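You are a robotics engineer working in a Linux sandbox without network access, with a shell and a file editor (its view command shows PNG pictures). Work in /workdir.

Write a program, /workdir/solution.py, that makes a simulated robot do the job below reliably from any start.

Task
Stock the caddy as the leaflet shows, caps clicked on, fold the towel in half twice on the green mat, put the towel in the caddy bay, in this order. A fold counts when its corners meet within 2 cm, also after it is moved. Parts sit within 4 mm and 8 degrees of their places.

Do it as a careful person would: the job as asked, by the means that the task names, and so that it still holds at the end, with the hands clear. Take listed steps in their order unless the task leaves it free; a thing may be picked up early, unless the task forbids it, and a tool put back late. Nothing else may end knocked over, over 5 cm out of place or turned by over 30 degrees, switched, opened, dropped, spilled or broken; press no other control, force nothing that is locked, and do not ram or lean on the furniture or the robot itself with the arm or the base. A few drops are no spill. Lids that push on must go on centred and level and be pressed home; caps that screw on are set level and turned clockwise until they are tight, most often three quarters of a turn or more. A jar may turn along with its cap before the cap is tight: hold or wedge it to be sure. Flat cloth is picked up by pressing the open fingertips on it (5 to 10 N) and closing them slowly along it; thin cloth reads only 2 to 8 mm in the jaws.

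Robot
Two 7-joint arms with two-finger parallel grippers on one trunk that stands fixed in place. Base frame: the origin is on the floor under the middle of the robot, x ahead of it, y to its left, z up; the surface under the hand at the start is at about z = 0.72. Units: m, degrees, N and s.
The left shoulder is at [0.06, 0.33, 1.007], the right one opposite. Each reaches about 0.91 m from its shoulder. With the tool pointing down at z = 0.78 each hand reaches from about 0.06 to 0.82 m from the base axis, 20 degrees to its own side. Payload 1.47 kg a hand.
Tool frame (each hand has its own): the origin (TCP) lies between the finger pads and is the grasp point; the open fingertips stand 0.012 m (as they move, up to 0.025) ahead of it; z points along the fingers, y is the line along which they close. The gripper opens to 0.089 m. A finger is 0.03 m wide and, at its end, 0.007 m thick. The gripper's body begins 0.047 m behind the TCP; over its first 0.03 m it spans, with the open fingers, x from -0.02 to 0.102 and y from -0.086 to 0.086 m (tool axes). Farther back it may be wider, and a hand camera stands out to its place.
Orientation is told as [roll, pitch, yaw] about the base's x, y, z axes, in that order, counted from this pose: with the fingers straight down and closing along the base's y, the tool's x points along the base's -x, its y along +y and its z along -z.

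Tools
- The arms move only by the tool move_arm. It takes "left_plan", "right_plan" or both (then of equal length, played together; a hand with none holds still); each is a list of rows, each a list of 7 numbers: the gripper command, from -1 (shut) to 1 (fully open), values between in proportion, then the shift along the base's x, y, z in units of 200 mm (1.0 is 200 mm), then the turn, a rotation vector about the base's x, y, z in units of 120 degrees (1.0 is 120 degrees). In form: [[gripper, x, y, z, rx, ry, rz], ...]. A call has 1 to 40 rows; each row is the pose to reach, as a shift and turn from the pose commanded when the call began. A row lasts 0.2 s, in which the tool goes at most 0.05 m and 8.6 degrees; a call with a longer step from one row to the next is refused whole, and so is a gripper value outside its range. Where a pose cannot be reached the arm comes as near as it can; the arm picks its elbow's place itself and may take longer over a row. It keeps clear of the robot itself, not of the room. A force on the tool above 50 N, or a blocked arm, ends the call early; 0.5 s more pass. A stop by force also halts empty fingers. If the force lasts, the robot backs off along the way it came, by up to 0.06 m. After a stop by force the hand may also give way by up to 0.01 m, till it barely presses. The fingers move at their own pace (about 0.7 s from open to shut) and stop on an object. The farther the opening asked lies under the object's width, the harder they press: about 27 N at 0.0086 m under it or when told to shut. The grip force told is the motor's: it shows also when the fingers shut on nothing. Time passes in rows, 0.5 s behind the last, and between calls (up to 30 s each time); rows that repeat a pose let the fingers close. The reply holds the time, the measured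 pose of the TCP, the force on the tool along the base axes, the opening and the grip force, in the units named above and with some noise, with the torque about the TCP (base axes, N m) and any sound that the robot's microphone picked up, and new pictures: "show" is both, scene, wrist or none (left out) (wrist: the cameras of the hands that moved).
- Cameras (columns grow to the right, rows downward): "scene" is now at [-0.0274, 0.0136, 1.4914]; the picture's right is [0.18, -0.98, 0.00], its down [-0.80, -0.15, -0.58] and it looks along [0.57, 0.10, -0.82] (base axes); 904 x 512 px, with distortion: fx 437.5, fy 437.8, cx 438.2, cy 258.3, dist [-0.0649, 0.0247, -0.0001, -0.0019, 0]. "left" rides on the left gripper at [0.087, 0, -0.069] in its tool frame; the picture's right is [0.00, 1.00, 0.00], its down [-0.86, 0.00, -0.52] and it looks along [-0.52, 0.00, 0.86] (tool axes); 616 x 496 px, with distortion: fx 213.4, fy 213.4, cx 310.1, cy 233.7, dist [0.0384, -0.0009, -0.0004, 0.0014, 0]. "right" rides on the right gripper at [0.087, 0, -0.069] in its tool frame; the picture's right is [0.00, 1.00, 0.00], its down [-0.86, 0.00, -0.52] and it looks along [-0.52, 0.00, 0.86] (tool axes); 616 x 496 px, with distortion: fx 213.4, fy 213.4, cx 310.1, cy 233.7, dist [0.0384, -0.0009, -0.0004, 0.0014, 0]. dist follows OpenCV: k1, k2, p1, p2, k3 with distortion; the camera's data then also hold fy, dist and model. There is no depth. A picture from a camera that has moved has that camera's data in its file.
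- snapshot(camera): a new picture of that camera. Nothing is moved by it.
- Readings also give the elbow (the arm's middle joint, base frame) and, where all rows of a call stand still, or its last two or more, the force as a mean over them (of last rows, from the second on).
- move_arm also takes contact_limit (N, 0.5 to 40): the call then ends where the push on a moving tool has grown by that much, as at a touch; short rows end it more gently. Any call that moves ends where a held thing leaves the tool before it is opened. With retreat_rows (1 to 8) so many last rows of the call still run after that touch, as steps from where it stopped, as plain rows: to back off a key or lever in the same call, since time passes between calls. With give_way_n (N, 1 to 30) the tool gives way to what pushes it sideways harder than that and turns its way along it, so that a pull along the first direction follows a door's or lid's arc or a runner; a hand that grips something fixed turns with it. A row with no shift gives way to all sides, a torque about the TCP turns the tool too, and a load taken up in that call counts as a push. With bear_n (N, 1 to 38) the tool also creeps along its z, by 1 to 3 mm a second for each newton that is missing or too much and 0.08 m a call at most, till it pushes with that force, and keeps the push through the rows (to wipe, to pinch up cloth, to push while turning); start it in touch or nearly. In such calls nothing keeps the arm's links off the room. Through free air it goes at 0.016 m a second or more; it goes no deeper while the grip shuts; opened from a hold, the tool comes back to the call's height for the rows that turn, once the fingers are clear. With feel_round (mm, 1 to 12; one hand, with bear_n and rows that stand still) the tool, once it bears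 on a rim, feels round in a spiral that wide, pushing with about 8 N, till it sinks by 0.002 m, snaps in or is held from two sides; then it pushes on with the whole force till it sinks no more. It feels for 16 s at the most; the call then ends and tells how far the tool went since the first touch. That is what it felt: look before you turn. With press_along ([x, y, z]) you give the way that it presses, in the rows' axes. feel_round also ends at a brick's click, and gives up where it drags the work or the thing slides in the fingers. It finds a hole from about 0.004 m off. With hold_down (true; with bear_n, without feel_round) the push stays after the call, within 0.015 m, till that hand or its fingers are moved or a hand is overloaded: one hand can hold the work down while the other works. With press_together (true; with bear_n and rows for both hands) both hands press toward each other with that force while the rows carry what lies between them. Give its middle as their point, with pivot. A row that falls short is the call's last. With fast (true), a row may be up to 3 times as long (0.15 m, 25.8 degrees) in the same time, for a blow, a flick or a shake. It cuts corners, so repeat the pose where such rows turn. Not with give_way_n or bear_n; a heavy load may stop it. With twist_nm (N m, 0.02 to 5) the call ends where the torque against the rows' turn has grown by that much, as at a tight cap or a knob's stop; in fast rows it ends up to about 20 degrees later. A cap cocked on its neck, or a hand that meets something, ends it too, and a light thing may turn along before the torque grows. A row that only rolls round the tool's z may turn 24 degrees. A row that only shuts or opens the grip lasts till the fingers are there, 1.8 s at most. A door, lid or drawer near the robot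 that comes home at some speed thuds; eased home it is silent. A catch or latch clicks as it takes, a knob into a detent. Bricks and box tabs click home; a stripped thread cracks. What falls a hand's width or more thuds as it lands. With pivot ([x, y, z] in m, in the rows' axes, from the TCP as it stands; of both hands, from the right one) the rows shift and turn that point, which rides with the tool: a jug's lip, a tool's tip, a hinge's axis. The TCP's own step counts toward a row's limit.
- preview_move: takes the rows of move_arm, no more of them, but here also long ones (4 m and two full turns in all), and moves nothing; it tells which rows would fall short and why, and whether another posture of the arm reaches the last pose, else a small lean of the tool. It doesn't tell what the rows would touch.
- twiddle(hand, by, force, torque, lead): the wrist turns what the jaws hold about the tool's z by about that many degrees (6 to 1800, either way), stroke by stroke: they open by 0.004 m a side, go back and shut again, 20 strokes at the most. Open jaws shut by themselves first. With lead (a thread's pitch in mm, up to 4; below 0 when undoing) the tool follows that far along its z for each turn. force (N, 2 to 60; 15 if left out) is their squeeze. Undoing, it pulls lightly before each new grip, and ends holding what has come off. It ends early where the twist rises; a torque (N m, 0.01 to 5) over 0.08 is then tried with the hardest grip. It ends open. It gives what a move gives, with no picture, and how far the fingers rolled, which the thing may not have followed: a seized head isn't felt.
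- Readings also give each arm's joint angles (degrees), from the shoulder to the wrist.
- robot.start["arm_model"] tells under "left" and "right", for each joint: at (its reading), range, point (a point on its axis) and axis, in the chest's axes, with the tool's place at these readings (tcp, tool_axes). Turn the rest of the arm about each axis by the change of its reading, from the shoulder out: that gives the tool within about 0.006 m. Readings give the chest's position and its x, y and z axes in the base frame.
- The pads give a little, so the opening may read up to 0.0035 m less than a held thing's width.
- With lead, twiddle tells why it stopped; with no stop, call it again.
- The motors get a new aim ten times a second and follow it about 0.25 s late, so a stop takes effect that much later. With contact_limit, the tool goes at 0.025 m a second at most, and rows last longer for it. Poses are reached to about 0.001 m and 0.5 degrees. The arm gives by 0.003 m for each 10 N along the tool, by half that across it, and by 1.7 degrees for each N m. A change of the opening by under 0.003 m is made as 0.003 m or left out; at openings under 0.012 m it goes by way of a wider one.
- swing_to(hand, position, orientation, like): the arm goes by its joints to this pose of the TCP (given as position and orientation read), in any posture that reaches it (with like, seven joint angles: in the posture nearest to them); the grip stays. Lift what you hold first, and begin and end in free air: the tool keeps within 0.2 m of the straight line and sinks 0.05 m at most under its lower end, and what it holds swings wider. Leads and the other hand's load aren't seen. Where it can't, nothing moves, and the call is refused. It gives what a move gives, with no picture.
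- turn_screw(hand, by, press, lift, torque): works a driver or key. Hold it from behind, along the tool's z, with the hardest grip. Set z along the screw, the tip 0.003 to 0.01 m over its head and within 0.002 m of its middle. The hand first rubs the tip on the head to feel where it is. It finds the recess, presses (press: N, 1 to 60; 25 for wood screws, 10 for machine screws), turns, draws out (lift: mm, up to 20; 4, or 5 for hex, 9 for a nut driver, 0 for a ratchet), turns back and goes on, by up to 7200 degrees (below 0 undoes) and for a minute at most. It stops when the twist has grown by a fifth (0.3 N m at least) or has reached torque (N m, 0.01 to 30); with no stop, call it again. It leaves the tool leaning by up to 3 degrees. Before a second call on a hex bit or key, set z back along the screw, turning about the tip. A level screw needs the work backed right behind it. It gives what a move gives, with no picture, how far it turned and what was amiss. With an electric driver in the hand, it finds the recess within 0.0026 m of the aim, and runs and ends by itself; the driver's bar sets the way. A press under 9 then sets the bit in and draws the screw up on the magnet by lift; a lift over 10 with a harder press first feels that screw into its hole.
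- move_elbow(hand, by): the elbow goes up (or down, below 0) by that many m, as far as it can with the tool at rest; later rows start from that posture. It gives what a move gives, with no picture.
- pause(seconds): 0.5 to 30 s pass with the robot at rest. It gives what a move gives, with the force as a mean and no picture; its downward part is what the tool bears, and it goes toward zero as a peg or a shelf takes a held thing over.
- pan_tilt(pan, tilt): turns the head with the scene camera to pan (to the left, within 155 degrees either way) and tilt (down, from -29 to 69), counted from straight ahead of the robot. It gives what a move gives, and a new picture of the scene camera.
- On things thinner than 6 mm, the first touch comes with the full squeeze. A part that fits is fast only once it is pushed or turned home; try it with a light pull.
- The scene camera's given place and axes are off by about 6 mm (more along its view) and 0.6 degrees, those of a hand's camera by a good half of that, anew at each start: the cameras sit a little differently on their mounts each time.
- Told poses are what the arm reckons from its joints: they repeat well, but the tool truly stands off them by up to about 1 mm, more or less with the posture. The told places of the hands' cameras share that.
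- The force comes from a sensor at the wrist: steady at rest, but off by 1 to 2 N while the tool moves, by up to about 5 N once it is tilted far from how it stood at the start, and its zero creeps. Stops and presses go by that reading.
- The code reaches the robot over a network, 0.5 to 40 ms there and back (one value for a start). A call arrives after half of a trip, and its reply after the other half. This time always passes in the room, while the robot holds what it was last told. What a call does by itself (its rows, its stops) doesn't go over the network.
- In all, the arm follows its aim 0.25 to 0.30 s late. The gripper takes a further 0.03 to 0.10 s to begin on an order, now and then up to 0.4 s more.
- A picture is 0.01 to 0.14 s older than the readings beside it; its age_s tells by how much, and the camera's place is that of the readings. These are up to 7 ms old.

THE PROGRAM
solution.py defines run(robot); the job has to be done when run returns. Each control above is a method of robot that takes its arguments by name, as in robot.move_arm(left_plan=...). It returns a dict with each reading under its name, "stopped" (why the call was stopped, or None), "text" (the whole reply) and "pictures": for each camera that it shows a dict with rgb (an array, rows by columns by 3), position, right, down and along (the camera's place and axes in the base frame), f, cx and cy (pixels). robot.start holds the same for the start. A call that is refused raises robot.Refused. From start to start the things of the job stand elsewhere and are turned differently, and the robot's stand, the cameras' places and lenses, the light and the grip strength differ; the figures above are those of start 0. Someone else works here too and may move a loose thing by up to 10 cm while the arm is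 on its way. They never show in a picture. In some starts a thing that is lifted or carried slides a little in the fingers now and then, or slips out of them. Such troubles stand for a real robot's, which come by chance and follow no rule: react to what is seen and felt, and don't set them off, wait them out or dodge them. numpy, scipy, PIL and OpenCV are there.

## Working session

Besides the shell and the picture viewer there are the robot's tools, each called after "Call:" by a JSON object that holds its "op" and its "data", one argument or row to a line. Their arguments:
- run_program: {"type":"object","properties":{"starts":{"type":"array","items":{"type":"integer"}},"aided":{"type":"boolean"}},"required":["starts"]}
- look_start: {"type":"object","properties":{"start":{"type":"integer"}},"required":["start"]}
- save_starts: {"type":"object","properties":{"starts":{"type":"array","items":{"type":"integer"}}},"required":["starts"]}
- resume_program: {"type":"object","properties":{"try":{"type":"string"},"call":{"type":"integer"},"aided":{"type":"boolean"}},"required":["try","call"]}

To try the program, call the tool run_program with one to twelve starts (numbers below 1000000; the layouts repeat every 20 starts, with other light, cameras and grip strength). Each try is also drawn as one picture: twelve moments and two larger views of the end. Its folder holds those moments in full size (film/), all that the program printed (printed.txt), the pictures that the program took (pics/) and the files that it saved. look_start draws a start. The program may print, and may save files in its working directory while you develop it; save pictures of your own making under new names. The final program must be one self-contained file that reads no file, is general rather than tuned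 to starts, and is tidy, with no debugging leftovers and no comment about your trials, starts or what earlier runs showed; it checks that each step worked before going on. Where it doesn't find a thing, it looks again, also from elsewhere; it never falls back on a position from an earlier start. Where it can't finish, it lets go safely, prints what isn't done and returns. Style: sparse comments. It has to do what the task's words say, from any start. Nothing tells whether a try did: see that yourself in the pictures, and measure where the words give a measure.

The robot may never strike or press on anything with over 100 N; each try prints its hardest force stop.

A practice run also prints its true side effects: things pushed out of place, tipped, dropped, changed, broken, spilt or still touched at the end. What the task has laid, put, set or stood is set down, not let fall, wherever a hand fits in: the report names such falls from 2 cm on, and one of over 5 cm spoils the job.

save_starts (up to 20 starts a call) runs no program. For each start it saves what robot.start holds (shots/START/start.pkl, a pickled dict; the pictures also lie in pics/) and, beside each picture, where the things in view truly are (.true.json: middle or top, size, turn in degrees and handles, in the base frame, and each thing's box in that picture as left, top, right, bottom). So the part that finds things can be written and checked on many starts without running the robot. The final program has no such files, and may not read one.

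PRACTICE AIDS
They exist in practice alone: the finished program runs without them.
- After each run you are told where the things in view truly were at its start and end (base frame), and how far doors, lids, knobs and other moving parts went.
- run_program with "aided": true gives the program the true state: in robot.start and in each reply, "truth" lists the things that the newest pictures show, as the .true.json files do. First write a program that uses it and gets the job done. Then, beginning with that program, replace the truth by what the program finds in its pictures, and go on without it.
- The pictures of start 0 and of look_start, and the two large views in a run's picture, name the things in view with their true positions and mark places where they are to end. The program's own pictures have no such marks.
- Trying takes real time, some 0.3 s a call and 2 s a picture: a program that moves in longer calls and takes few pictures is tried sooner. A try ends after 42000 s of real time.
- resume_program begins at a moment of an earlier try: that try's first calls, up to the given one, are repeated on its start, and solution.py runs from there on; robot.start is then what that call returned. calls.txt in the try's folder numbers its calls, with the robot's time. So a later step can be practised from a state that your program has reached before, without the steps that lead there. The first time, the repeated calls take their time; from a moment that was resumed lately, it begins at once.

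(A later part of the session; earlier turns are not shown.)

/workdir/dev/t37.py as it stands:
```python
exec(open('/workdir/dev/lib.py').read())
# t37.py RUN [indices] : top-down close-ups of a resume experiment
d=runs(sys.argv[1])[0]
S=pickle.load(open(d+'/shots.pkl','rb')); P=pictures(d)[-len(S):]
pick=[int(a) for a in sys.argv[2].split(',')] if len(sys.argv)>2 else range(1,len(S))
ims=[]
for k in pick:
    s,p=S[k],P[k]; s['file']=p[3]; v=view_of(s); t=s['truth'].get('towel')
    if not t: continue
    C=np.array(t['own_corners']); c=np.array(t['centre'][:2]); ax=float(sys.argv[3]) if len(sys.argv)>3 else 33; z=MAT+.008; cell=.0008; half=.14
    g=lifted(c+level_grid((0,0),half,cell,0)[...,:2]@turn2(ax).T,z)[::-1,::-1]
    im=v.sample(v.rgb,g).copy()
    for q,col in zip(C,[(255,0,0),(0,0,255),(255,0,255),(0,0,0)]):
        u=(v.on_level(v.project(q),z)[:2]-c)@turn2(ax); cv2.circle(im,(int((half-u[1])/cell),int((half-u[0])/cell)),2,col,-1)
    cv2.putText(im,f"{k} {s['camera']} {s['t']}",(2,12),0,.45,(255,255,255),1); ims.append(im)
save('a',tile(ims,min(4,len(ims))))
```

```bash
cd /workdir; for f in dbg common res f2 f3 e35 e41 harness mock2 mock3; do echo "#### $f"; cat dev/$f.py; done; cat dev/mks.sh dev/last.sh
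```

```text
#### dbg

# ---- dev only
import pickle, time
def note(a, h, tag=''):
    r = a.reply
    keep = [l[:170] for l in r['text'].split('\n') if not l.startswith(('left_', 'right_', 'chest', 'head', 'time', 'left joints', 'right joints', 'stopped in row'))]
    log(tag, "t", r['time_s'], f"{r[h + '_position']} {r[h + '_orientation']} F{r[h + '_force']} o{r[h + '_opening']} g{r[h + '_grip_force']} q{[round(v) for v in r[h + '_joint angles']]}", 'STOP' if r['stopped'] else '', keep or '')
def truth(r):
    return {t['name']: t for t in r.get('truth', [])}
def tw(r):
    t = truth(r).get('towel')
    if t:
        c = np.array(t['own_corners'])
        log("   towel", t['own_corners'], 'open', t['lies_open'], 'top', t['top_z'], 'sides', np.round(np.linalg.norm(c - np.roll(c, 1, 0), axis=1), 3))
        return c
def brief(a, h, tag):
    r = a.reply
    log(f"{tag} {h[0]} t{r['time_s']} z{r[h+'_position'][2]} F{r[h+'_force']} o{r[h+'_opening']} g{r[h+'_grip_force']}", [l[:110] for l in r['text'].split('\n') if not l.startswith(('left_', 'right_', 'chest', 'head', 'time', 'left joints', 'right joints', 'stops so'))] or '')
def park(a, h):
    a.swing(h, np.array([0.3, a.chain[h].side * 0.55, 1.05]), attitude(180))
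def corners(a, cam='scene'):
    return tw(a.robot.snapshot(camera=cam))
MODEL = {'left': {'at': [31.41, -6.32, -2.9, 120.87, -0.37, 65.41, -151.31], 'range': [[-175.0, 175.0], [-116.0, 118.0], [-175.0, 175.0], [-3.0, 181.0], [-175.0, 175.0], [-95.0, 178.0], [-175.0, 175.0]], 'point': [[0.06, 0.33, 0.0], [0.06, 0.33, 0.0], [0.0325, 0.3468, 0.2912], [0.0783, 0.3219, 0.297], [0.3801, 0.1574, 0.2251], [0.3801, 0.1574, 0.2251], [0.4469, 0.1209, 0.1281]], 'axis': [[0.0, 0.0, -1.0], [0.5212, 0.8534, 0.0], [0.0939, -0.0573, -0.9939], [0.4777, 0.8785, -0.0056], [-0.7979, 0.4365, 0.4157], [0.48, 0.8773, 0.0002], [-0.0005, 0.0, 1.0]], 'slides': [False, False, False, False, False, False, False], 'tcp': [0.4469, 0.1209, -0.0217], 'tool_axes': [[-1.0, 0.0, -0.0005], [0.0, 1.0, 0.0], [0.0005, 0.0, -1.0]]}, 'right': {'at': [80.16, -31.32, -48.12, 124.14, -23.24, 78.9, -138.75], 'range': [[-175.0, 175.0], [-116.0, 118.0], [-175.0, 175.0], [-3.0, 181.0], [-175.0, 175.0], [-95.0, 178.0], [-175.0, 175.0]], 'point': [[0.06, -0.33, 0.0], [0.06, -0.33, 0.0], [0.034, -0.4801, 0.2503], [0.0776, -0.4573, 0.2685], [0.3607, -0.2496, 0.2726], [0.3607, -0.2496, 0.2726], [0.4179, -0.1995, 0.1756]], 'axis': [[0.0, 0.0, 1.0], [-0.9853, 0.171, 0.0], [-0.0889, -0.5122, 0.8543], [-0.5489, 0.7408, 0.3871], [0.7378, 0.6471, -0.1922], [-0.6594, 0.7518, -0.0002], [0.0003, 0.0, -1.0]], 'slides': [False, False, False, False, False, False, False], 'tcp': [0.4179, -0.1995, 0.0258], 'tool_axes': [[-1.0, -0.0001, -0.0003], [-0.0001, 1.0, 0.0], [0.0003, 0.0, -1.0]]}}
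LOG = []
def log(*args):
    with open('log.txt', 'a') as f: print(*args, file=f)
def resumed(robot):
    robot.start.setdefault('arm_model', MODEL)
    a = Arms(robot)
    for h in HANDS:
        a.gap[h] = 0 if a.opening(h) < 0.012 else a.opening(h)
    return a
def hands_resumed(a):
    H = Hands(a)
    for h in HANDS:
        r = a.aim[h][1]; nose = wrap(split(r)[1] + 180)
        f = lambda v: (r.inv() * lean(v[2], v[0] + 90) * attitude(v[0] + 180, v[1])).as_rotvec()
        H.bearing[h] = tuple(optimize.least_squares(f, [nose, 0, 0]).x.round(1))
    return H

_play = Arms.play
def _logged(self, ways, **options):
    ok = _play(self, ways, **options)
    if not ok and 'as much as was asked' not in self.reply['text'] or 'thud' in self.reply['text']: log('   !!', self.reply['time_s'], [l[:200] for l in self.reply['text'].split('\n') if not l.startswith(('left_', 'right_', 'chest', 'head', 'time', 'left joints', 'right joints', 'stops so'))], [[round(v) for v in self.reply[h + '_joint angles']] for h in ways])
    return ok
Arms.play = _logged
_swing = Arms.swing
def _swung(self, hand, pos, rot):
    ok = _swing(self, hand, pos, rot)
    if not ok: log('   !! swing failed', hand, np.round(pos, 3), rot.as_euler('xyz', degrees=True).round())
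    return ok
Arms.swing = _swung

NAMES={'air duster can':'can','wipes pot':'pot','blue spray bottle':'blue bottle','green spray bottle':'green bottle','swab tube':'swab tube','keyboard brush':'brush','label remover bottle':'remover','blue spray cap':'blue cap','green spray cap':'green cap','red spray cap':'red cap','teal pot lid':'lid'}
TRUE = {}
SHOTS = []
def _look(self, camera):
    r = dict(self.robot.snapshot(camera=camera), time_s=self.reply.get('time_s', 0))
    for n, t in truth(r).items():
        n = NAMES.get(n, n); old = TRUE.get(n)
        if old and 'centre' in t and n != 'towel' and np.linalg.norm(np.subtract(t['centre'], old['centre'])) > 0.004 and n != TRUE.get('held'):
            log('  ## MOVED', n, old['centre'], '->', t['centre'], 'tilt', t.get('tilt'), 'yaw', old['yaw'], t['yaw'], 'between', old['t'], r['time_s'])
        TRUE[n] = dict(t, t=r['time_s'])
    TRUE['now'] = r['time_s']
    p = r['pictures'][camera]
    SHOTS.append(dict(camera=camera, t=r['time_s'], fix=self.fix[camera].copy(), truth=truth(r), gap=self.opening(camera) if camera in HANDS else None,
                      pose={h: (self.pose(h)[0], self.pose(h)[1].as_matrix()) for h in HANDS}))
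    pickle.dump(SHOTS, open('shots.pkl', 'wb'))
    return View(p, self.fix[camera], self.opening(camera) if camera in HANDS else None)
Arms.look = _look
def off(body):
    t = TRUE.get(body.name)
    if not t: return 'no truth'
    e = (body.point(body.shape.height / 2) - t['centre']) * 1000
    return f"[{e[0]:.1f} {e[1]:.1f} {e[2]:.1f} tilt {t['tilt']}{'' if t['t'] == TRUE['now'] else ' OLD'}]"

_pick = Stocker.pick
def _picked(self, body, *args):
    TRUE['held'] = None
    _pick(self, body, *args)
    TRUE['held'] = body.name
Stocker.pick = _picked

def spread_of(a, tag, cam='scene'):
    t = truth(a.robot.snapshot(camera=cam)).get('towel')
    if not t: return log(tag, 'no towel')
    c = np.array(t['own_corners']); d = c[:, None] - c[None]
    log(tag, 'mean', c.mean(0).round(3), 'rel', ((c - c.mean(0)) * 1000).round().astype(int).tolist(), 'max xy %.0f 3d %.0f' % (1000 * np.linalg.norm(d[..., :2], axis=2).max(), 1000 * np.linalg.norm(d, axis=2).max()), 'open', t['lies_open'], 'top', t['top_z'], 'o', a.opening('left'), a.opening('right'))
    return c
def start2(robot):
    a = resumed(robot); T = Towel(a); H = T.hands = hands_resumed(a)
    T.mat = Mat(0.5603, 0.2494, 0, 0.46, 0.40)
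    a.fix.update(scene=np.array([0.0047, -0.0034, 0.0051, -0.0057, -0.0015, -0.0062]), left=np.array([0.0003, -0.0017, -0.0097, -0.0023, 0.006, 0.0031]), right=np.array([-0.0016, -0.0012, 0.0016, 0.0023, -0.0071, 0.0023]))
    return a, T, H

def own():
    t = TRUE.get('towel')
    return np.array(t['own_corners']) if t else None
def nearest(p):
    c = own()
    if c is None: return ''
    d = np.linalg.norm(c[:, :2] - p, axis=1); return f'true corner {d.argmin()} at {1000 * d.min():.0f} z {c[d.argmin(), 2]}'
def folded(folds):
    c = own()
    if c is None: return
    d = 1000 * np.linalg.norm(c[:, None] - c[None], axis=2)
    log('   true', c.round(3).tolist(), 'open', TRUE['towel']['lies_open'], 'top', TRUE['towel']['top_z'], 'DIST', np.sort(d[np.triu_indices(4, 1)]).round().astype(int).tolist())
def stocked(caddy):
    s = Stocker.__new__(Stocker); s.caddy, s.bodies = caddy, {}
    for n in ORDER: s.bodies[n] = s.seat(n)
    return list(s.bodies.values())
#### common

import traceback, os
_advance = Towel.advance
STATES = []
def _adv(self):
    STATES.append(dict(t=self.arms.reply['time_s'], mat=[*self.mat.xy, self.mat.yaw, *(2 * self.mat.half)], caddy=[*self.caddy.xy, self.caddy.yaw],
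                       fix={k: v.tolist() for k, v in self.arms.fix.items()}, folds=self.folds))
    pickle.dump(STATES, open('states.pkl', 'wb'))
    return _advance(self)
Towel.advance = _adv
def coin(n=2): return os.urandom(1)[0] % n
def towel_only(robot):
    a = Arms(robot); H = Hands(a)
    H.park('left')
    S = Stocker(a, H)
    S.survey()
    T = truth(robot.start); bodies = []
    for n, t in T.items():
        if n in NAMES: bodies.append(Body(NAMES[n], at(t['centre'], TABLE)))
    log('STOCKED', a.reply['time_s'])
    a.move('right', at(a.aim['right'][0], 1.0), gap=FULL)
    H.park('right')
    try:
        Towel(a, H, S.caddy, bodies).stow()
    except Failed as e:
        log('FAILED', e)
    except Exception:
        log(traceback.format_exc()); print('CRASH in towel')
    a.look('scene'); log('END', a.reply['time_s']); folded(2)
#### res

RES = {502.1: ([0.5604, 0.2497, -0.1443, 0.4599, 0.3998], [0.6442, -0.1692, 1.902], {'left': [0.0009, -0.0021, 0.0005, 0.0052, 0.0026, -0.004], 'right': [-0.0007, 0.0012, 0.0053, 0.0055, 0.0054, -0.0041], 'scene': [-0.0007, -0.0063, 0.0027, -0.0004, -0.0038, 0.0024]}),
       504.5: ([0.6094, 0.1496, 0.0384, 0.4591, 0.3992], [0.7016, -0.3037, 2.5645], {'left': [-0.0014, -0.0026, -0.0007, -0.0046, -0.0102, 0.0074], 'right': [0.001, -0.0008, 0.003, -0.004, 0.0004, 0.0023], 'scene': [0.0015, 0.0003, -0.0066, 0.0059, -0.0064, -0.0016]}),
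       479.0: ([0.5601, 0.2492, -0.2475, 0.4571, 0.3975], [0.6379, -0.1643, 2.258], {'left': [0.002, -0.0014, 0.0024, 0.0019, 0.0046, 0.0025], 'right': [0.003, -0.0021, 0.0023, 0.0027, 0.0103, -0.0049], 'scene': [-0.0067, -0.0063, 0.012, 0.0114, -0.0096, -0.0074]}),
       606.6: ([0.5597, 0.1995, -0.4284, 0.4599, 0.3998], [0.6467, -0.2066, -1.8425], {'left': [0.0003, -0.0008, 0.0022, 0.0001, -0.0014, -0.0035], 'right': [0.0027, 0.001, 0.0, 0.0012, -0.0005, -0.0049], 'scene': [0.0009, 0.0042, -0.0065, 0.0075, -0.0149, -0.0168]}),
       480.3: ([0.6086, 0.3007, 0.0012, 0.4575, 0.3985], [0.7119, -0.1067, 0.4819], {'left': [0.0027, -0.0028, 0.0001, 0.0017, 0.0025, -0.0024], 'right': [0.0032, -0.0027, 0.0041, 0.0034, -0.0072, 0.0034], 'scene': [-0.0001, -0.0034, 0.0051, 0.002, -0.0045, -0.0113]})}
def resume_towel(robot, key=None):
    a = resumed(robot); H = hands_resumed(a); H.parked = set() if key else set(HANDS)
    mat, caddy, fix = RES[key or min(RES, key=lambda t: abs(t - robot.start['time_s']))]
    a.fix.update({k: np.array(v) for k, v in fix.items()})
    caddy = Caddy(*caddy)
    T = Towel(a, H, caddy, stocked(caddy)); T.mat = Mat(*mat); T.folds = 1
    return a, H, T
def guarded(f):
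    def run(robot):
        try: f(robot)
        except Exception:
            log(traceback.format_exc()); print('CRASH')
    return run
def rel(a, tag, cam='scene', axis=CREASE):
    """true corners relative to the lowest one, along the strip / across it / up, in mm"""
    a.look(cam); c = own()
    d = c - c[c[:, 2].argmin()]; order = np.argsort(c[:, 2])
    r = np.c_[d[:, :2] @ turn2(axis), d[:, 2]] * 1000; D = 1000 * np.linalg.norm(c[:, None] - c[None], axis=2)
    log(f"{tag:10s} t{a.reply['time_s']}", c[order[0]].round(3), {int(k): r[k].round().astype(int).tolist() for k in order[1:]}, 'max %.0f' % D.max(), 'top', TRUE['towel']['top_z'], 'o', a.opening('left'), a.opening('right'))
    return c
#### f2

def reach_of(gap):
    return 0.0255 - 0.05 + math.sqrt(0.05 ** 2 - ((gap - 0.02) / 2) ** 2)
PRESS = {'press_along': [0, 0, -1]}
def probe(T, point, nose, tag, force=4, hand='left'):
    a = T.arms
    T.go({hand: [over(point, 0.03, nose, 0)]}, gap=0)
    T.go({hand: [over(point, 0.009, nose, 0)]}, step=0.012)
    a.play({hand: [(*a.aim[hand], 0)] * 10}, bear_n=force, **PRESS)
    pos, rot = a.pose(hand)
    log('  probe', tag, 'z %.1f' % (1000 * ((pos - rot.apply(UP) * TIP)[2] - MAT)), 'F', a.force(hand)[2])
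    T.hands.go({hand: [over(point, 0.03, nose, 0)]})
def true_quad(T):
    quad = T.outline().quad(CREASE, 0.004); c = own(); folded(1)
    K = [c[np.argsort(np.linalg.norm(c[:, :2] - quad.corners[k], axis=1))[:2], :2].mean(0) for k in (2, 3)]
    quad.corners[2], quad.corners[3] = K
    return Quad(quad.corners, quad.outline)
def loads(a, tag, line):
    log('   ', tag, [(h[0], 'z %.1f' % (1000 * (a.pose(h)[0] - a.pose(h)[1].apply(UP) * reach_of(a.opening(h)))[2] - 1000 * MAT), 'F', float(a.force(h)[2]),
                      'M %.2f' % (np.array(a.reply[h + '_moment'])[:2] @ toward(line)), a.opening(h)) for h in HANDS])
def pin_hem(T, quad, depth, insets, steps, force=8, form=IN_LINE, outside=0.012):
    """steps: how much higher the inner finger stands than the outer one, per hand"""
    a, H = T.arms, T.hands
    edge = quad.back[::-1]; line = heading(edge[0] - edge[1]); way = toward(line + 90); gap = depth + outside
    feet = {h: end - side * toward(line) * (inset + FINGER * toward(pitch)[0]) + depth * way
            for (h, side), end, inset, (_, pitch) in zip(SIDES.items(), edge, insets, form)}
    def stance(h, g, height):
        turn, pitch = form[HANDS.index(h)]; step = steps[HANDS.index(h)]
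        return over(feet[h] - g / 2 * way, height, line + turn, pitch, math.degrees(math.atan2(step, g + 0.007)))
    T.enter({h: (stance(h, gap, 0)[0] + at(SIDES[h] * 0.05 * toward(line), 0), *stance(h, gap, 0)[1:]) for h in HANDS})
    T.go({h: [stance(h, gap, 0.04)] for h in HANDS}, gap=gap)
    T.go({h: [stance(h, gap, 0.001)] for h in HANDS}, step=0.02)
    a.play({h: [(*a.aim[h], gap)] * 7 for h in HANDS}, bear_n=force, **PRESS)
    loads(a, 'borne', line)
    rows = {}
    for h in HANDS:
        base = H.pose(h, *stance(h, gap, 0)); gaps = np.linspace(gap, 0.015, 12)
        rows[h] = []
        for g, late in zip([*gaps[1:], gaps[-1]], gaps):
            pos, rot = H.pose(h, *stance(h, g, 0))
            rows[h].append((a.aim[h][0] + pos - base[0], rot * base[1].inv() * a.aim[h][1], late))
    a.play(rows, bear_n=force, **PRESS)
    loads(a, 'closed', line)
    a.play({h: [(a.aim[h][0] + 0.005 * UP, a.aim[h][1], rest) for rest in (0.015, 0.015, 0)] for h in HANDS})
    H.go({h: [(H.tip(h) + 0.02 * UP,)] for h in HANDS}, step=0.015)
    T.holding = set(HANDS)
def lay_over(T, quad, short, height=0.85, last=0.015):
    edge, goal = quad.back[::-1], quad.front[::-1]
    middle, line, span = T.held()
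    turned = heading(goal[0] - goal[1]); way = toward(turned + 90)
    end = goal[0] + (middle - edge[0]) @ toward(line) * toward(turned) - short * way
    radius = np.linalg.norm(end - middle) / 2
    T.both([pair(middle + (end - middle) * (1 - toward(angle)[0]) / 2, 0.015 + height * radius * toward(angle)[1],
                 line + (turned - line) * angle / 180, span, IN_LINE) for angle in range(30, 180, 20)] + [pair(end, last, turned, span, IN_LINE)], step=0.02)
    return end, turned, span, way
def jog(T, middle, line, span, way, into, roll=0, height=0.001):
    T.both([pair(middle + 0.06 * way, 0.05, line, span, IN_LINE, roll)], gap=0)
    T.both([pair(middle + 0.06 * way, height, line, span, IN_LINE, roll)], step=0.02)
    T.both([pair(middle + (0.007 - into) * way, height, line, span, IN_LINE, roll)], step=0.006)
    rel(T.arms, 'jogging', 'left', line + 90)
    T.both([pair(middle + s * way, h, line, span, IN_LINE, roll) for s, h in ((0.025, height + 0.002), (0.03, 0.06))], step=0.02)

def uncurl(T, edge, line, span, way, gap=0.05, close=0.02, back=0.01):
< truncated lines 234-284 >
...g) for f, g in ((0, rest), (0, rest), (forward[0], 0))] for h in HANDS})
    H.go({h: [(H.tip(h) + at(forward[1] * way, 0.02),)] for h in HANDS}, step=0.015)
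    T.holding = set(HANDS)
KQ = ((0, 0), (0, 45))
BAYF = ((0, -26), (0, 10))
def carry_kq(T, edge, enter=True):
    a = T.arms
    hem2(T, edge, -1, KQ, (0.012, 0.025), (0.0035, 0.0055), depth=0.054, outside=0.016, enter=enter, rest=0.013)
    middle, line, span = T.held(); into = toward(line - 90)
    rel(a, 'hem', 'right', line + 90)
    centre = (middle - np.mean(edge, 0)) @ toward(line)
    bay = T.caddy.world(BAY); across = (T.caddy.yaw + 90) % 180; way = toward(across + 90)
    bay = bay + centre * toward(across)
    T.both([pair(middle + s * into, height, line, span, KQ) for s, height in ((0.03, 0.075), (0.06, 0.125), (0.07, 0.19))]
           + [pair(bay - 0.06 * way + s * toward(across), height, across, span, BAYF) for s, height in ((0.12, 0.19), (0, 0.16))], step=0.03)
    rel(a, 'hang', 'scene', across + 90)
    T.both([pair(bay + s * way, height, across, span, BAYF) for s, height in
            ((-0.075, 0.105), (-0.06, 0.088), (-0.02, 0.055), (0.015, 0.022), (0.022, 0.008))], step=0.015)
    rel(a, 'laid', 'right', across + 90)
    T.holding = set()
    a.play({hand: [(*a.aim[hand], 0.045)] for hand in HANDS})
    T.both([pair(bay + s * way, height, across, span, BAYF) for s, height in ((0.026, 0.03), (0.03, 0.08))], step=0.015)
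    rel(a, 'released', 'right', across + 90)
    T.both([pair(bay + 0.04 * way, height, across, span, BAYF) for height in (0.06, 0.02)], gap=0, step=0.02)
    a.play({hand: [(*a.aim[hand], 0)] * 10 for hand in HANDS}, bear_n=8, **PRESS)
    T.hands.go({h: [(T.hands.tip(h) + 0.08 * UP,)] for h in HANDS}, step=0.02)
    rel(a, 'patted', 'right', across + 90)
    T.both([pair(bay, 0.26, across, span + 0.04, BAYF)])
#### e35

T0 = {}
def advance(self):
    outline = self.outline()
    strip, flat = outline.quad(CREASE, 0.004 * self.folds), outline.quad(SPREAD, 0)
    log('STEP', self.arms.reply['time_s'], 'folds', self.folds)
    STATES.append(dict(t=self.arms.reply['time_s'], mat=[*self.mat.xy, self.mat.yaw, *(2 * self.mat.half)], caddy=[*self.caddy.xy, self.caddy.yaw],
                       fix={k: v.tolist() for k, v in self.arms.fix.items()}, folds=self.folds))
    pickle.dump(STATES, open('states.pkl', 'wb'))
    folded(self.folds)
    spent = self.arms.reply['time_s'] - T0.setdefault('t', self.arms.reply['time_s'])
    if spent > 400: raise Failed('time')
    if self.folds == 2 and strip.fits((0.12, 0.19), (0.15, 0.22), .06, .04):
        self.carry(strip)
        return True
    if self.folds == 1 and strip.fits((0.25, 0.33), (0.15, 0.215), .05, .035):
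        self.fold_twice(strip)
        self.folds = 2
        return False
    self.folds = 0
    if flat.fits((0.305, 0.38), (0.25, 0.315), 0.05, 0.035) and flat.sides[3] > 0.28:
        self.fold_once(flat)
        self.folds = 1
        return False
    if spent > 200: raise Failed('time')
    self.opposite_corners(outline)
    self.short_edge()
    self.lay_out()
    return False
Towel.advance = advance

def run(robot):
    a = Arms(robot); H = Hands(a)
    H.park('left')
    S = Stocker(a, H)
    try:
        S.stock()
    except Failed as e:
        print('FAILED', e); log('FAILED', e)
    except Exception:
        log(traceback.format_exc()); print('CRASH in stock')
    log('STOCKED', a.reply['time_s'])
    a.move('right', at(a.aim['right'][0], 1.0), gap=FULL)
    H.park('right')
    try:
        if a.reply['time_s'] < 600: Towel(a, H, S.caddy, list(S.bodies.values())).stow()
    except Failed as e:
        log('FAILED', e)
    except Exception:
        log(traceback.format_exc()); print('CRASH in towel')
    a.look('scene'); log('END', a.reply['time_s']); folded(2)
#### e41

@guarded
def run(robot):
    if robot.start['time_s'] > 520:
        a, H, T = resume_towel(robot, 502.1)
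        middle, line, span = T.held(); ax = line + 90
        H.bearing = {h: (line, f[1], 0) for h, f in zip(HANDS, IN_LINE)}
        c = rel(a, 'combed', 'right', ax)
        K = c[1, :2]
    else:
        a, H, T = resume_towel(robot)
        quad = true_quad(T); ax = heading(quad.corners[3] - quad.corners[2])
        hem2(T, quad.back[::-1], 1, IN_LINE, (0.03, 0.012), (0.0018, 0.004), forward=(0.0045, 0.005))
        rel(a, 'hem', 'right', ax)
        quad.corners[[1, 2]] += 0.0
        end, line, span, way = lay_over(T, quad, 0.058)
        rel(a, 'placed', 'right', ax)
        T.comb(end, 0.015, line, span, IN_LINE, way)
        rel(a, 'combed', 'right', ax)
        c = own(); tops = c[np.argsort(c[:, 2])[2:]]
        along = np.sort((tops[:, :2] - end) @ way + np.where(tops[:, 2] - MAT > 0.008, 0.003, 0))[::-1]
        log('tops', along.round(4))
        for s in (along if along[0] - along[1] > 0.005 else along[:1]):
            uncurl(T, end + s * way + 0.015 * toward(line), line, span + 0.03, way, back=0.007)
            c = rel(a, 'uncurled', 'right', ax)
        K = c[c[:, 2].argmin(), :2]
    carry_kq(T, np.array([K, K - 0.175 * toward(line)]), enter=False)
#### harness
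# kinematic clearances of the towel steps in all layouts: harness.py [NAME=value ...] [layouts]
import sys; sys.path.insert(0,'/workdir/dev')
exec(open('/workdir/dev/lib.py').read())
from scipy.spatial import cKDTree
for n in 'log corners spread_of folded brief'.split(): globals()[n]=lambda *a,**k: None
nearest=lambda p:''
import time
args=[a for a in sys.argv[1:] if '=' not in a]
for a in sys.argv[1:]:
    if '=' in a: exec(a)
L=pickle.load(open('/workdir/tmp/layouts.pkl','rb'))
S=pickle.load(open('/workdir/shots/0/start.pkl','rb'))
class Robot:
    class Refused(Exception): pass
    def __init__(s): s.start=S; s.r=dict(S,stopped=None); s.rows=[]; s.taut=None
    def state(s): return {h:(np.array(s.r[h+'_position']),Rot.from_euler('xyz',s.r[h+'_orientation'],degrees=True),s.r[h+'_opening']) for h in HANDS}
    def snapshot(s,camera): return {'pictures':{camera:S['pictures'][camera]}}
    def swing_to(s,hand,position,orientation,like=None):
        s.r=dict(s.r,text=''); s.r[hand+'_position']=position; s.r[hand+'_orientation']=orientation; s.rows.append(s.state()); s.r['time_s']+=3; return s.r
    def move_arm(s,**kw):
        s0=s.state(); n=max(len(kw.get(h+'_plan',[])) for h in HANDS); s.r=dict(s.r,text='',stopped=None); s.r['time_s']+=0.5+0.2*n
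        for h in HANDS:
            if h+'_plan' in kw:
                P=np.array(kw[h+'_plan']); assert 1<=len(P)<=40 and np.abs(P[:,0]).max()<=1
                Q=np.vstack([np.zeros(7),P]); assert np.linalg.norm(np.diff(Q[:,1:4],axis=0),axis=1).max()<=0.25001
                R=Rot.from_rotvec(np.radians(Q[:,4:]*120)); assert np.degrees((R[1:]*R[:-1].inv()).magnitude()).max()<=8.6
        for i in range(n):
            for h in HANDS:
                if h+'_plan' in kw:
                    p=np.array(kw[h+'_plan'][i])
                    s.r[h+'_position']=(s0[h][0]+p[1:4]*0.2).tolist()
                    s.r[h+'_orientation']=(Rot.from_rotvec(np.radians(p[4:]*120))*s0[h][1]).as_euler('xyz',degrees=True).tolist()
                    s.r[h+'_opening']=max(0.003,(p[0]+1)/2*0.089)
            if i%2==0 or i==n-1: s.rows.append(s.state())
            if 'contact_limit' in kw and 'left_plan' in kw and 'right_plan' in kw and s.taut:
                st=s.state(); tips=[st[h][0]-st[h][1].apply(UP)*TIP for h in HANDS]
                if np.linalg.norm(tips[0]-tips[1])>s.taut[0]: s.taut.pop(0); s.r['stopped']='x'; break
        return s.r
def rect(c,size,yaw):
    g=level_grid((0,0),np.array(size)/2,0.002,0)[...,:2].reshape(-1,2)
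    return Outline(np.array(c)+g@turn2(yaw).T,0.002,np.array([0,0,.77]))
def wedge(tip,nose):
    return rect(tip+0.05*2**.5*toward(nose),(.1,.1),nose+45)
WHERE={}
def judge(A,rows,bodies,caddy):
    WHERE.clear()
    worst=dict(hand=1,arm=1,part=1,caddy=1,j7=0,j4=180,ik=0,j6=0,tiltl=0,tiltr=0)
    for st in rows:
        sk,cl={},{}
        for h,(pos,rot,gap) in st.items():
            j=A.chain[h].posture(pos,rot,0,bent=10)
            cl[h]=pos+np.vstack(hand_points(gap))@tool_axes(rot).T
            worst['tilt'+h[0]]=max(worst['tilt'+h[0]],math.degrees(np.linalg.norm(split(rot)[0])))
            if j is None: worst['ik']+=1; WHERE['ik']=h[0]+str(((pos-at(m.xy,MAT))*100).round().astype(int).tolist()); continue
            p=A.chain[h].forward(np.radians(j))[2]; pts=[p[0],p[3],p[4],p[6],pos+rot.apply(UP)*0.12]
            sk[h]=np.vstack([np.linspace(a,b,10) for a,b in zip(pts,pts[1:])])
            worst['j7']=max(worst['j7'],abs(j[6])); worst['j4']=min(worst['j4'],j[3]); worst['j6']=max(worst['j6'],abs(j[5]-40))
            full=cl[h]; tip=pos-rot.apply(UP)*TIP-at(m.xy,MAT); tag=h[0]+str((tip*100).round().astype(int).tolist()).replace(' ','')
            v=min(*(body_distance(full,b).min() for b in bodies),*(body_distance(sk[h][:31],b).min()-0.06 for b in bodies))
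            if v<worst['part']: worst['part']=v; WHERE['part']=tag
            uv=caddy.local(full[:,:2]); outside=np.linalg.norm(np.maximum(np.abs(uv)-CADDY_HALF,0),axis=-1); inside=np.clip((BAY_HALF-np.abs(uv-BAY)).min(-1),0,1)
            v=np.hypot(outside+inside,np.maximum(full[:,2]-CADDY_TOP,0)).min()
            if v<worst['caddy']: worst['caddy']=v; WHERE['caddy']=tag
        v=cKDTree(cl['left']).query(cl['right'])[0].min()
        if v<worst['hand']: worst['hand']=v; WHERE['hand']=tag
        if len(sk)==2: worst['arm']=min(worst['arm'],cKDTree(sk['left']).query(sk['right'])[0].min())
    return worst
def show(k,name,w,t):
    print(f"{k:2d} {name:7s} t{t:3.0f}",' '.join(f"{n} {v*1000:4.0f}" for n,v in w.items() if n in('hand','arm','part','caddy')),' '.join(f"{n} {v:3.0f}" for n,v in w.items() if n not in('hand','arm','part','caddy')),*(f'{n}@{v}' for n,v in WHERE.items() if n=='ik' or w[n]<0.03))
STEPS=globals().get('STEPS','open,openl,once,twice,carry').split(',')
for k in [int(a) for a in args] or (0,2,6,9,10,14,17):
    r=Robot(); A=Arms(r); H=Hands(A); caddy=Caddy(*L[k]['caddy'])
    s=Stocker.__new__(Stocker); s.caddy,s.bodies=caddy,{}
    for n in ORDER: s.bodies[n]=s.seat(n)
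    bodies=list(s.bodies.values())
    T=Towel(A,H,caddy,bodies); m=T.mat=Mat(*L[k]['mat'],0,.46,.40); T.unmoved=lambda o:None
    for h in HANDS: H.park(h)
    def towel_in(view,centre,half,cell,z=0):
        if cell==0.001: return wedge(centre,LAST)
        return QUEUE.pop(0)()
    _s=Towel.scoop
    def scoop(hand,tip,skew=0,square=False):
        globals()['LAST']=tip[1]; _s(T,hand,tip,skew,square); globals()['LAST']=CREASE-135
    T.scoop=scoop
    def apex():
        c=(H.tip('right')[:2]+H.tip('left')[:2])/2+.21*toward(DIAGONAL+90)
        return Outline(np.vstack([wedge(c+s*.04*toward(DIAGONAL),DIAGONAL-90-5*s).points for s in (-1,1)]),.002,np.array([0,0,.77]))
    tail=lambda:wedge(m.world([-.225,-.2])+.1*toward(42),42)
    def whole(hand):
        sc=[0.05*(hand=='left'),0.05*(hand=='right')]
        globals()['seam']=lambda *a: sc.pop(0)
        T.opposite_corners(rect(m.world([-.03,0.03]),(.2,.2),30)); T.short_edge(); T.lay_out()
    FLAT=m.world([-.165,.045])+.15*toward(SPREAD)
    def smooth():
        tips=T.free_edge(rect(FLAT,(.36,.3),SPREAD))
        for hand in HANDS[::-1]: T.scoop(hand,tips[hand])
        T.lay_out()
    sc=m.world(globals().get('STRIP',[-0.055,-0.01]))
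    for name,taut,queue,f in (('open',[.43,.25],[tail]*3+[apex],lambda:whole('right')),('openl',[.43,.25],[tail]*3+[apex],lambda:whole('left')),
        ('once',[.26],[],lambda:T.fold_once(rect(FLAT,(.36,.3),SPREAD).quad(SPREAD,0))),
        ('twice',[],[],lambda:T.fold_twice(rect(sc,(.3,.18),CREASE).quad(CREASE,0))),
        ('carry',[],[],lambda:T.carry(rect(sc+.075*toward(CREASE),(.15,.18),CREASE).quad(CREASE,0)))):
        if name not in STEPS: continue
        r.rows=[]; r.taut=taut; QUEUE=queue; t0=r.r['time_s']
        try: f(); T.withdraw()
        except Missed as e: print('MISSED',e); T.holding=set(); T.withdraw()
        show(k,name,judge(A,r.rows,bodies,caddy),r.r['time_s']-t0)
#### mock2
# runs solution.py's stocking blind with ideal kinematics and ideal sight, to catch crashes
import sys,glob,json,pickle,numpy as np,os
from scipy.spatial.transform import Rotation as Rot
src=open('/workdir/dev/mock.py').read()
k=int(sys.argv[1]); G={}; exec(compile(open('/workdir/solution.py').read(),'solution.py','exec'),G)
exec(src[src.index('class Robot'):src.index("os.chdir")].replace("        s.pics=","        #").replace("        s.shots=","        #"))
Robot.snapshot=lambda s,camera:{'pictures':{camera:s.start['pictures'][camera]}}
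T={}
for f in glob.glob(f'/workdir/shots/{k}/pics/*.true.json'): T.update({t['name']:t for t in json.load(open(f))['things']})
S=G['Stocker']; c=T['cleaning caddy']
G['TRUE'].update({G['NAMES'].get(n,n):dict(t,t=0) for n,t in T.items()})
def survey(s): s.caddy=G['Caddy'](*c['centre'][:2],c['yaw']+90); s.hands.enter('right',[.5,-.2,.98],0)
def find(s): s.bodies.update({G['NAMES'][n]:G['Body'](G['NAMES'][n],G['at'](t['centre'],.72)) for n,t in T.items() if n in G['NAMES'] and G['NAMES'][n] not in s.placed})
def inspect(s,g): s.bodies[g.name]=g; return True
def push(s,l): s.arms.snaps+=1
S.survey,S.find_parts,S.confirm,S.inspect,S.push=survey,find,lambda s,b,r:b,inspect,push
G['paint']=lambda v,w:v
os.chdir('/workdir/tmp'); open('log.txt','w')
G['run'](Robot())
#### mock3
# crash test of a resume experiment with the kinematic robot and a stored picture
import sys,os,pickle,json,glob,re,numpy as np,cv2
src=open('/workdir/dev/harness.py').read()
os.makedirs('/workdir/tmp/mock',exist_ok=True); os.chdir('/workdir/tmp/mock'); open('log.txt','w')
exec(open('/workdir/solution.py').read())
S=pickle.load(open('/workdir/shots/2/start.pkl','rb'))
exec(src[src.index('class Robot'):src.index('def rect')])
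d='/workdir/runs/035_start202'
sh=[s for s in pickle.load(open(d+'/shots.pkl','rb')) if s['camera']=='scene' and abs(s['t']-502.1)<.2][0]
def load(path):
    p=json.load(open(path[:-4]+'.json')); p['rgb']=cv2.imread(path)[...,::-1].copy(); return p
lib=open('/workdir/dev/lib.py').read(); exec(lib[lib.index('def pictures'):])
f=min((p for p in pictures(d) if p[2]=='scene'),key=lambda p:abs(p[1]-502.2))[3]
class R(Robot):
    def snapshot(s,camera): return {'pictures':{camera:load(f)},'truth':list(sh['truth'].values())}
    def pause(s,seconds): return s.r
S['time_s']=502.1
r=R(); A=Arms(r); H=Hands(A)
for h in HANDS: H.park(h)
r.r['time_s']=502.1; r.start=r.r
run(r); print(open('log.txt').read()[-int(sys.argv[1]) if len(sys.argv)>1 else -1500:]); print('time',r.r['time_s']-502.1)
#!/bin/bash
cd /workdir; cat src/[0-8]*.py dev/dbg.py dev/common.py "$@" > solution.py; python3 -c "import ast;ast.parse(open('solution.py').read())"; python3 -m pyflakes solution.py 2>/dev/null | grep undefined; wc -l solution.py
#!/bin/bash
cd /workdir; d=$(ls runs | tail -1); date +%T; echo $d; cut -c1-200 runs/$d/log.txt | tr -d "'"; cd dev; python3 t37.py ${d%%_*} "$@"
```

```bash
cd /workdir; sed -n 64,90p dev/f2.py; echo ------; sed -n 1,28p dev/f3.py; echo -----; cat dev/t37.py; cat dev/lib.py; cat runs/035_start202/log.txt | tail -40 | cut -c1-260
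```

```text
    a = T.arms
    middle = edge - (back + gap / 2) * way
    T.both([pair(middle, 0.05, line, span, IN_LINE)], gap=gap)
    T.both([pair(middle, 0.002, line, span, IN_LINE)], step=0.02)
    a.play({h: [(*a.aim[h], gap)] * 5 for h in HANDS}, bear_n=6, **PRESS)
    loads(a, 'borne', line)
    for gaps in (np.linspace(gap, gap - close, 6), np.linspace(gap - close, gap, 6)):
        a.play({h: [(a.aim[h][0] + at((g - gaps[0]) / 2 * way, 0), a.aim[h][1], late) for g, late in zip([*gaps[1:], gaps[-1]], gaps)] for h in HANDS}, bear_n=6, **PRESS)
        rel(a, 'pinched', 'right', line + 90)
    T.hands.go({h: [(T.hands.tip(h) + 0.05 * UP,)] for h in HANDS}, step=0.02)
def to_bay(T):
    a = T.arms
    middle, line, span = T.held()
    bay = T.caddy.world(BAY); across = (T.caddy.yaw + 90) % 180; way = toward(across - 90)
    T.both([pair(middle + s * toward(line + 90), height, line, span, APART) for s, height in ((0.03, 0.1), (0.05, 0.2))]
           + [pair(bay - 0.085 * way + s * toward(across), height, across, span, IN_BAY) for s, height in ((0.1, 0.2), (0, 0.17))], step=0.03)
    rel(a, 'hang', 'scene', across + 90)
    T.both([pair(bay + s * way, height, across, span, IN_BAY) for s, height in
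            ((-0.1, 0.135), (-0.075, 0.112), (-0.03, 0.07), (0.005, 0.03), (0.025, 0.02))], step=0.015)
    rel(a, 'laid', 'right', across + 90)
    T.holding = set()
    a.play({hand: [(*a.aim[hand], 0.03)] for hand in HANDS})
    T.both([pair(bay + s * way, height, across, span, IN_BAY) for s, height in ((0.028, 0.035), (0.025, 0.07))], step=0.015)
    rel(a, 'released', 'right', across + 90)
    T.both([pair(bay, 0.26, across, span + 0.04, IN_BAY)])
------

def hem2(T, edge, side, form, insets, steps, depth=0.056, outside=0.012, force=8, forward=(0, 0), enter=True, rest=0.015):
    a, H = T.arms, T.hands
    line = heading(edge[0] - edge[1]); way = side * toward(line + 90); gap = depth + outside
    feet = {h: end - s * toward(line) * (inset + FINGER * toward(pitch)[0]) + depth * way
            for (h, s), end, inset, (_, pitch) in zip(SIDES.items(), edge, insets, form)}
    def stance(h, g, height):
        turn, pitch = form[HANDS.index(h)]; step = steps[HANDS.index(h)]
        return over(feet[h] - g / 2 * way, height, line + turn, pitch, side * math.degrees(math.atan2(step, g + 0.007)))
    if enter: T.enter({h: (stance(h, gap, 0)[0] + at(SIDES[h] * 0.05 * toward(line), 0), *stance(h, gap, 0)[1:]) for h in HANDS})
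    T.go({h: [stance(h, gap, 0.04)] for h in HANDS}, gap=gap)
    T.go({h: [stance(h, gap, 0.002)] for h in HANDS}, step=0.02)
    a.play({h: [(*a.aim[h], gap)] * 7 for h in HANDS}, bear_n=force, **PRESS)
    loads(a, 'borne', line)
    rows = {}
    for h in HANDS:
        base = H.pose(h, *stance(h, gap, 0)); gaps = np.linspace(gap, rest, 12)
        rows[h] = []
        for g, late in zip([*gaps[1:], gaps[-1]], gaps):
            pos, rot = H.pose(h, *stance(h, g, 0))
            rows[h].append((a.aim[h][0] + pos - base[0], rot * base[1].inv() * a.aim[h][1], late))
    a.play(rows, bear_n=force, **PRESS)
    loads(a, 'closed', line)
    rel(a, 'gathered', 'right', line + 90)
    a.play({h: [(a.aim[h][0] + at(f * way, 0.005), a.aim[h][1], g) for f, g in ((0, rest), (0, rest), (forward[0], 0))] for h in HANDS})
    H.go({h: [(H.tip(h) + at(forward[1] * way, 0.02),)] for h in HANDS}, step=0.015)
    T.holding = set(HANDS)
KQ = ((0, 0), (0, 45))
-----
exec(open('/workdir/dev/lib.py').read())
# t37.py RUN [indices] : top-down close-ups of a resume experiment
d=runs(sys.argv[1])[0]
S=pickle.load(open(d+'/shots.pkl','rb')); P=pictures(d)[-len(S):]
pick=[int(a) for a in sys.argv[2].split(',')] if len(sys.argv)>2 else range(1,len(S))
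ims=[]
for k in pick:
    s,p=S[k],P[k]; s['file']=p[3]; v=view_of(s); t=s['truth'].get('towel')
    if not t: continue
    C=np.array(t['own_corners']); c=np.array(t['centre'][:2]); ax=float(sys.argv[3]) if len(sys.argv)>3 else 33; z=MAT+.008; cell=.0008; half=.14
    g=lifted(c+level_grid((0,0),half,cell,0)[...,:2]@turn2(ax).T,z)[::-1,::-1]
    im=v.sample(v.rgb,g).copy()
    for q,col in zip(C,[(255,0,0),(0,0,255),(255,0,255),(0,0,0)]):
        u=(v.on_level(v.project(q),z)[:2]-c)@turn2(ax); cv2.circle(im,(int((half-u[1])/cell),int((half-u[0])/cell)),2,col,-1)
    cv2.putText(im,f"{k} {s['camera']} {s['t']}",(2,12),0,.45,(255,255,255),1); ims.append(im)
save('a',tile(ims,min(4,len(ims))))
import glob,pickle,json,sys,os,time,re
for _f in sorted(glob.glob('/workdir/src/[0-8]*.py')): exec(compile(open(_f).read(),_f,'exec'))
def save(n,im): cv2.imwrite('/workdir/tmp/'+n+'.png',np.ascontiguousarray(im[...,::-1]) if im.ndim==3 else im)
def tile(ims,cols):
    H=max(i.shape[0] for i in ims);W=max(i.shape[1] for i in ims)
    ims=[cv2.copyMakeBorder(i,0,H-i.shape[0],0,W-i.shape[1],0) for i in ims]
    while len(ims)%cols: ims.append(ims[0]*0)
    return np.vstack([np.hstack(ims[k:k+cols]) for k in range(0,len(ims),cols)])
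def load(path):
    p=json.load(open(path[:-4]+'.json')); p['rgb']=cv2.imread(path)[...,::-1].copy(); return p
def runs(prefix): return sorted(glob.glob(f'/workdir/runs/{prefix}_start*'),key=lambda d:int(d.split('start')[-1]))
NAMES={'air duster can':'can','wipes pot':'pot','blue spray bottle':'blue bottle','green spray bottle':'green bottle','swab tube':'swab tube','keyboard brush':'brush','label remover bottle':'remover','blue spray cap':'blue cap','green spray cap':'green cap','red spray cap':'red cap','teal pot lid':'lid'}
def shots(d):
    S=pickle.load(open(d+'/shots.pkl','rb')); P=[f for f in sorted(glob.glob(d+'/pics/*.png')) if not os.path.basename(f).startswith('000_')]
    for s,f in zip(S,P): s['file']=f; s['T']={NAMES.get(n,n):t for n,t in s['truth'].items()}
    return S
def view_of(s): return View(load(s['file']),s['fix'],s['gap'])
def pictures(d):
    """(call, time, camera, file) of each snapshot of a run"""
    calls=[l.split() for l in open(d+'/calls.txt') if l[0].isdigit()]
    fs=sorted((f for f in glob.glob(d+'/pics/*.png') if not os.path.basename(f).startswith('000_')),key=lambda f:int(os.path.basename(f).split('_')[0]))
    snaps=[c for c in calls if c[3]=='snapshot'][-len(fs):]
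    return [(int(c[0]),float(c[1]),f.split('_')[-1][:-4],f) for c,f in zip(snaps,fs)]
   pinch 339.9 {'left': 0.0029}
   towel [[0.332, 0.016, 0.897], [0.298, -0.037, 0.808], [0.37, 0.055, 0.97], [0.346, 0.064, 1.179]] open 0.15 top 1.209 sides [0.286 0.109 0.2   0.211]
  tail 0.405 35 true corner 1 at 5 z 0.725
  scoop left [0.436 0.121] 34 from [0.439 0.122] 35 true corner 1 at 1 z 0.725
   !! 364.5 ['stopped in row 2 (left hand): the held thing left the tool; the commanded pose is now the measured one'] [[22, 18, 9, 137, -64, 28, 123]]
   pinch 367.2 {'left': 0.0}
  scoop left [0.438 0.119] 33 from [0.439 0.122] 35 true corner 1 at 1 z 0.725
   pinch 382.7 {'left': 0.0029}
   towel [[0.329, 0.05, 0.938], [0.342, 0.073, 1.211], [0.367, 0.045, 0.871], [0.288, 0.061, 0.764]] open 0.15 top 1.211 sides [0.179 0.274 0.342 0.134]
  tail 0.414 28 true corner 3 at 4 z 0.724
  scoop right [0.377 0.18 ] 27 from [0.381 0.18 ] 28 true corner 3 at 0 z 0.724
   pinch 414.7 {'right': 0.0029}
   span 0.441 [0.0029, 0.0029]
  seams {'left': 10, 'right': 26} right ['true corner 2 at 4 z 0.723', 'true corner 0 at 4 z 0.723']
  scoop right [0.408 0.295] 15 from [0.418 0.281] 13 true corner 0 at 1 z 0.723
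   pinch 439.5 {'right': 0.0064}
   span 0.237 [0.0029, 0.0072]
   towel [[0.637, 0.086, 1.109], [0.705, 0.354, 1.113], [0.715, 0.337, 0.782], [0.62, 0.088, 0.791]] open 0.09 top 1.123 sides [0.318 0.277 0.332 0.267]
STEP 461.9 folds 0
   true [[0.337, 0.168, 0.731], [0.406, 0.44, 0.736], [0.736, 0.336, 0.723], [0.647, 0.052, 0.723]] open 0.92 top 0.746 DIST [281, 298, 331, 346, 433, 457]
   quad [[0.737, 0.334], [0.403, 0.44], [0.35, 0.163], [0.649, 0.052]] sides [0.351 0.282 0.319 0.295] skew 0.036 gaps [0.005 0.008 0.005 0.006] filled 0.990
   pinch 484.8 {'left': 0.0067, 'right': 0.0024}
   span 0.253 [0.0029, 0.0024]
   towel [[0.689, 0.203, 0.765], [0.518, 0.436, 0.777], [0.56, 0.452, 0.779], [0.689, 0.187, 0.767]] open 0.13 top 0.939 sides [0.016 0.289 0.045 0.295]
STEP 502.1 folds 1
   true [[0.653, 0.178, 0.723], [0.487, 0.425, 0.723], [0.49, 0.425, 0.725], [0.653, 0.177, 0.725]] open 0.51 top 0.74 DIST [2, 4, 296, 297, 298, 298]
   quad [[0.355, 0.337], [0.505, 0.08], [0.652, 0.176], [0.491, 0.425]] sides [0.297 0.176 0.297 0.162] skew 0.007 gaps [0.006 0.005 0.004 0.003] filled 1.009
   !! 517.0 ['stopped in row 2 (right hand): the held thing left the tool; the commanded pose is now the measured one'] [[15, 38, 0, 100, -4, 45, 51], [26, 39, 18, 109, -141, 16, 143]]
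   pinch 518.0 {'left': 0.0067, 'right': 0.0045}
placed mean [0.508 0.404 0.738] rel [[19, -22, 12], [-21, 21, -15], [-18, 21, -13], [20, -21, 17]] max xy 59 3d 67 open 0.26 top 0.771 o 0.0067 0.0045
combed mean [0.49  0.436 0.729] rel [[4, 10, 6], [-3, -11, -6], [0, -11, -5], [0, 12, 4]] max xy 23 3d 25 open 0.29 top 0.742 o 0.0397 0.0403
STEP 542.1 folds 2
   true [[0.494, 0.447, 0.736], [0.487, 0.425, 0.723], [0.49, 0.425, 0.724], [0.49, 0.448, 0.734]] open 0.29 top 0.742 DIST [3, 5, 25, 25, 26, 26]
   quad [[0.321, 0.363], [0.413, 0.225], [0.568, 0.319], [0.489, 0.449]] sides [0.166 0.181 0.152 0.189] skew 0.015 gaps [0.021 0.007 0.003 0.001] filled 1.023
   pinch 563.5 {'left': 0.0128, 'right': 0.0077}
hang mean [ 0.546 -0.025  0.78 ] rel [[-26, 9, 13], [18, -5, -4], [14, -5, -2], [-5, 0, -5]] max xy 47 3d 50 open 0.07 top 0.922 o 0.012 0.0072
laid mean [ 0.566 -0.026  0.732] rel [[-10, 11, 10], [11, -7, -6], [9, -5, -5], [-11, 0, 1]] max xy 28 3d 32 open 0.21 top 0.772 o 0.012 0.0072
combed mean [ 0.566 -0.026  0.732] rel [[-10, 12, 10], [11, -6, -6], [9, -5, -5], [-11, 1, 1]] max xy 28 3d 32 open 0.25 top 0.752 o 0.0301 0.0301
END 585.9
   true [[0.556, -0.014, 0.742], [0.577, -0.032, 0.726], [0.575, -0.031, 0.727], [0.555, -0.025, 0.733]] open 0.25 top 0.752 DIST [2, 14, 22, 24, 30, 32]
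```

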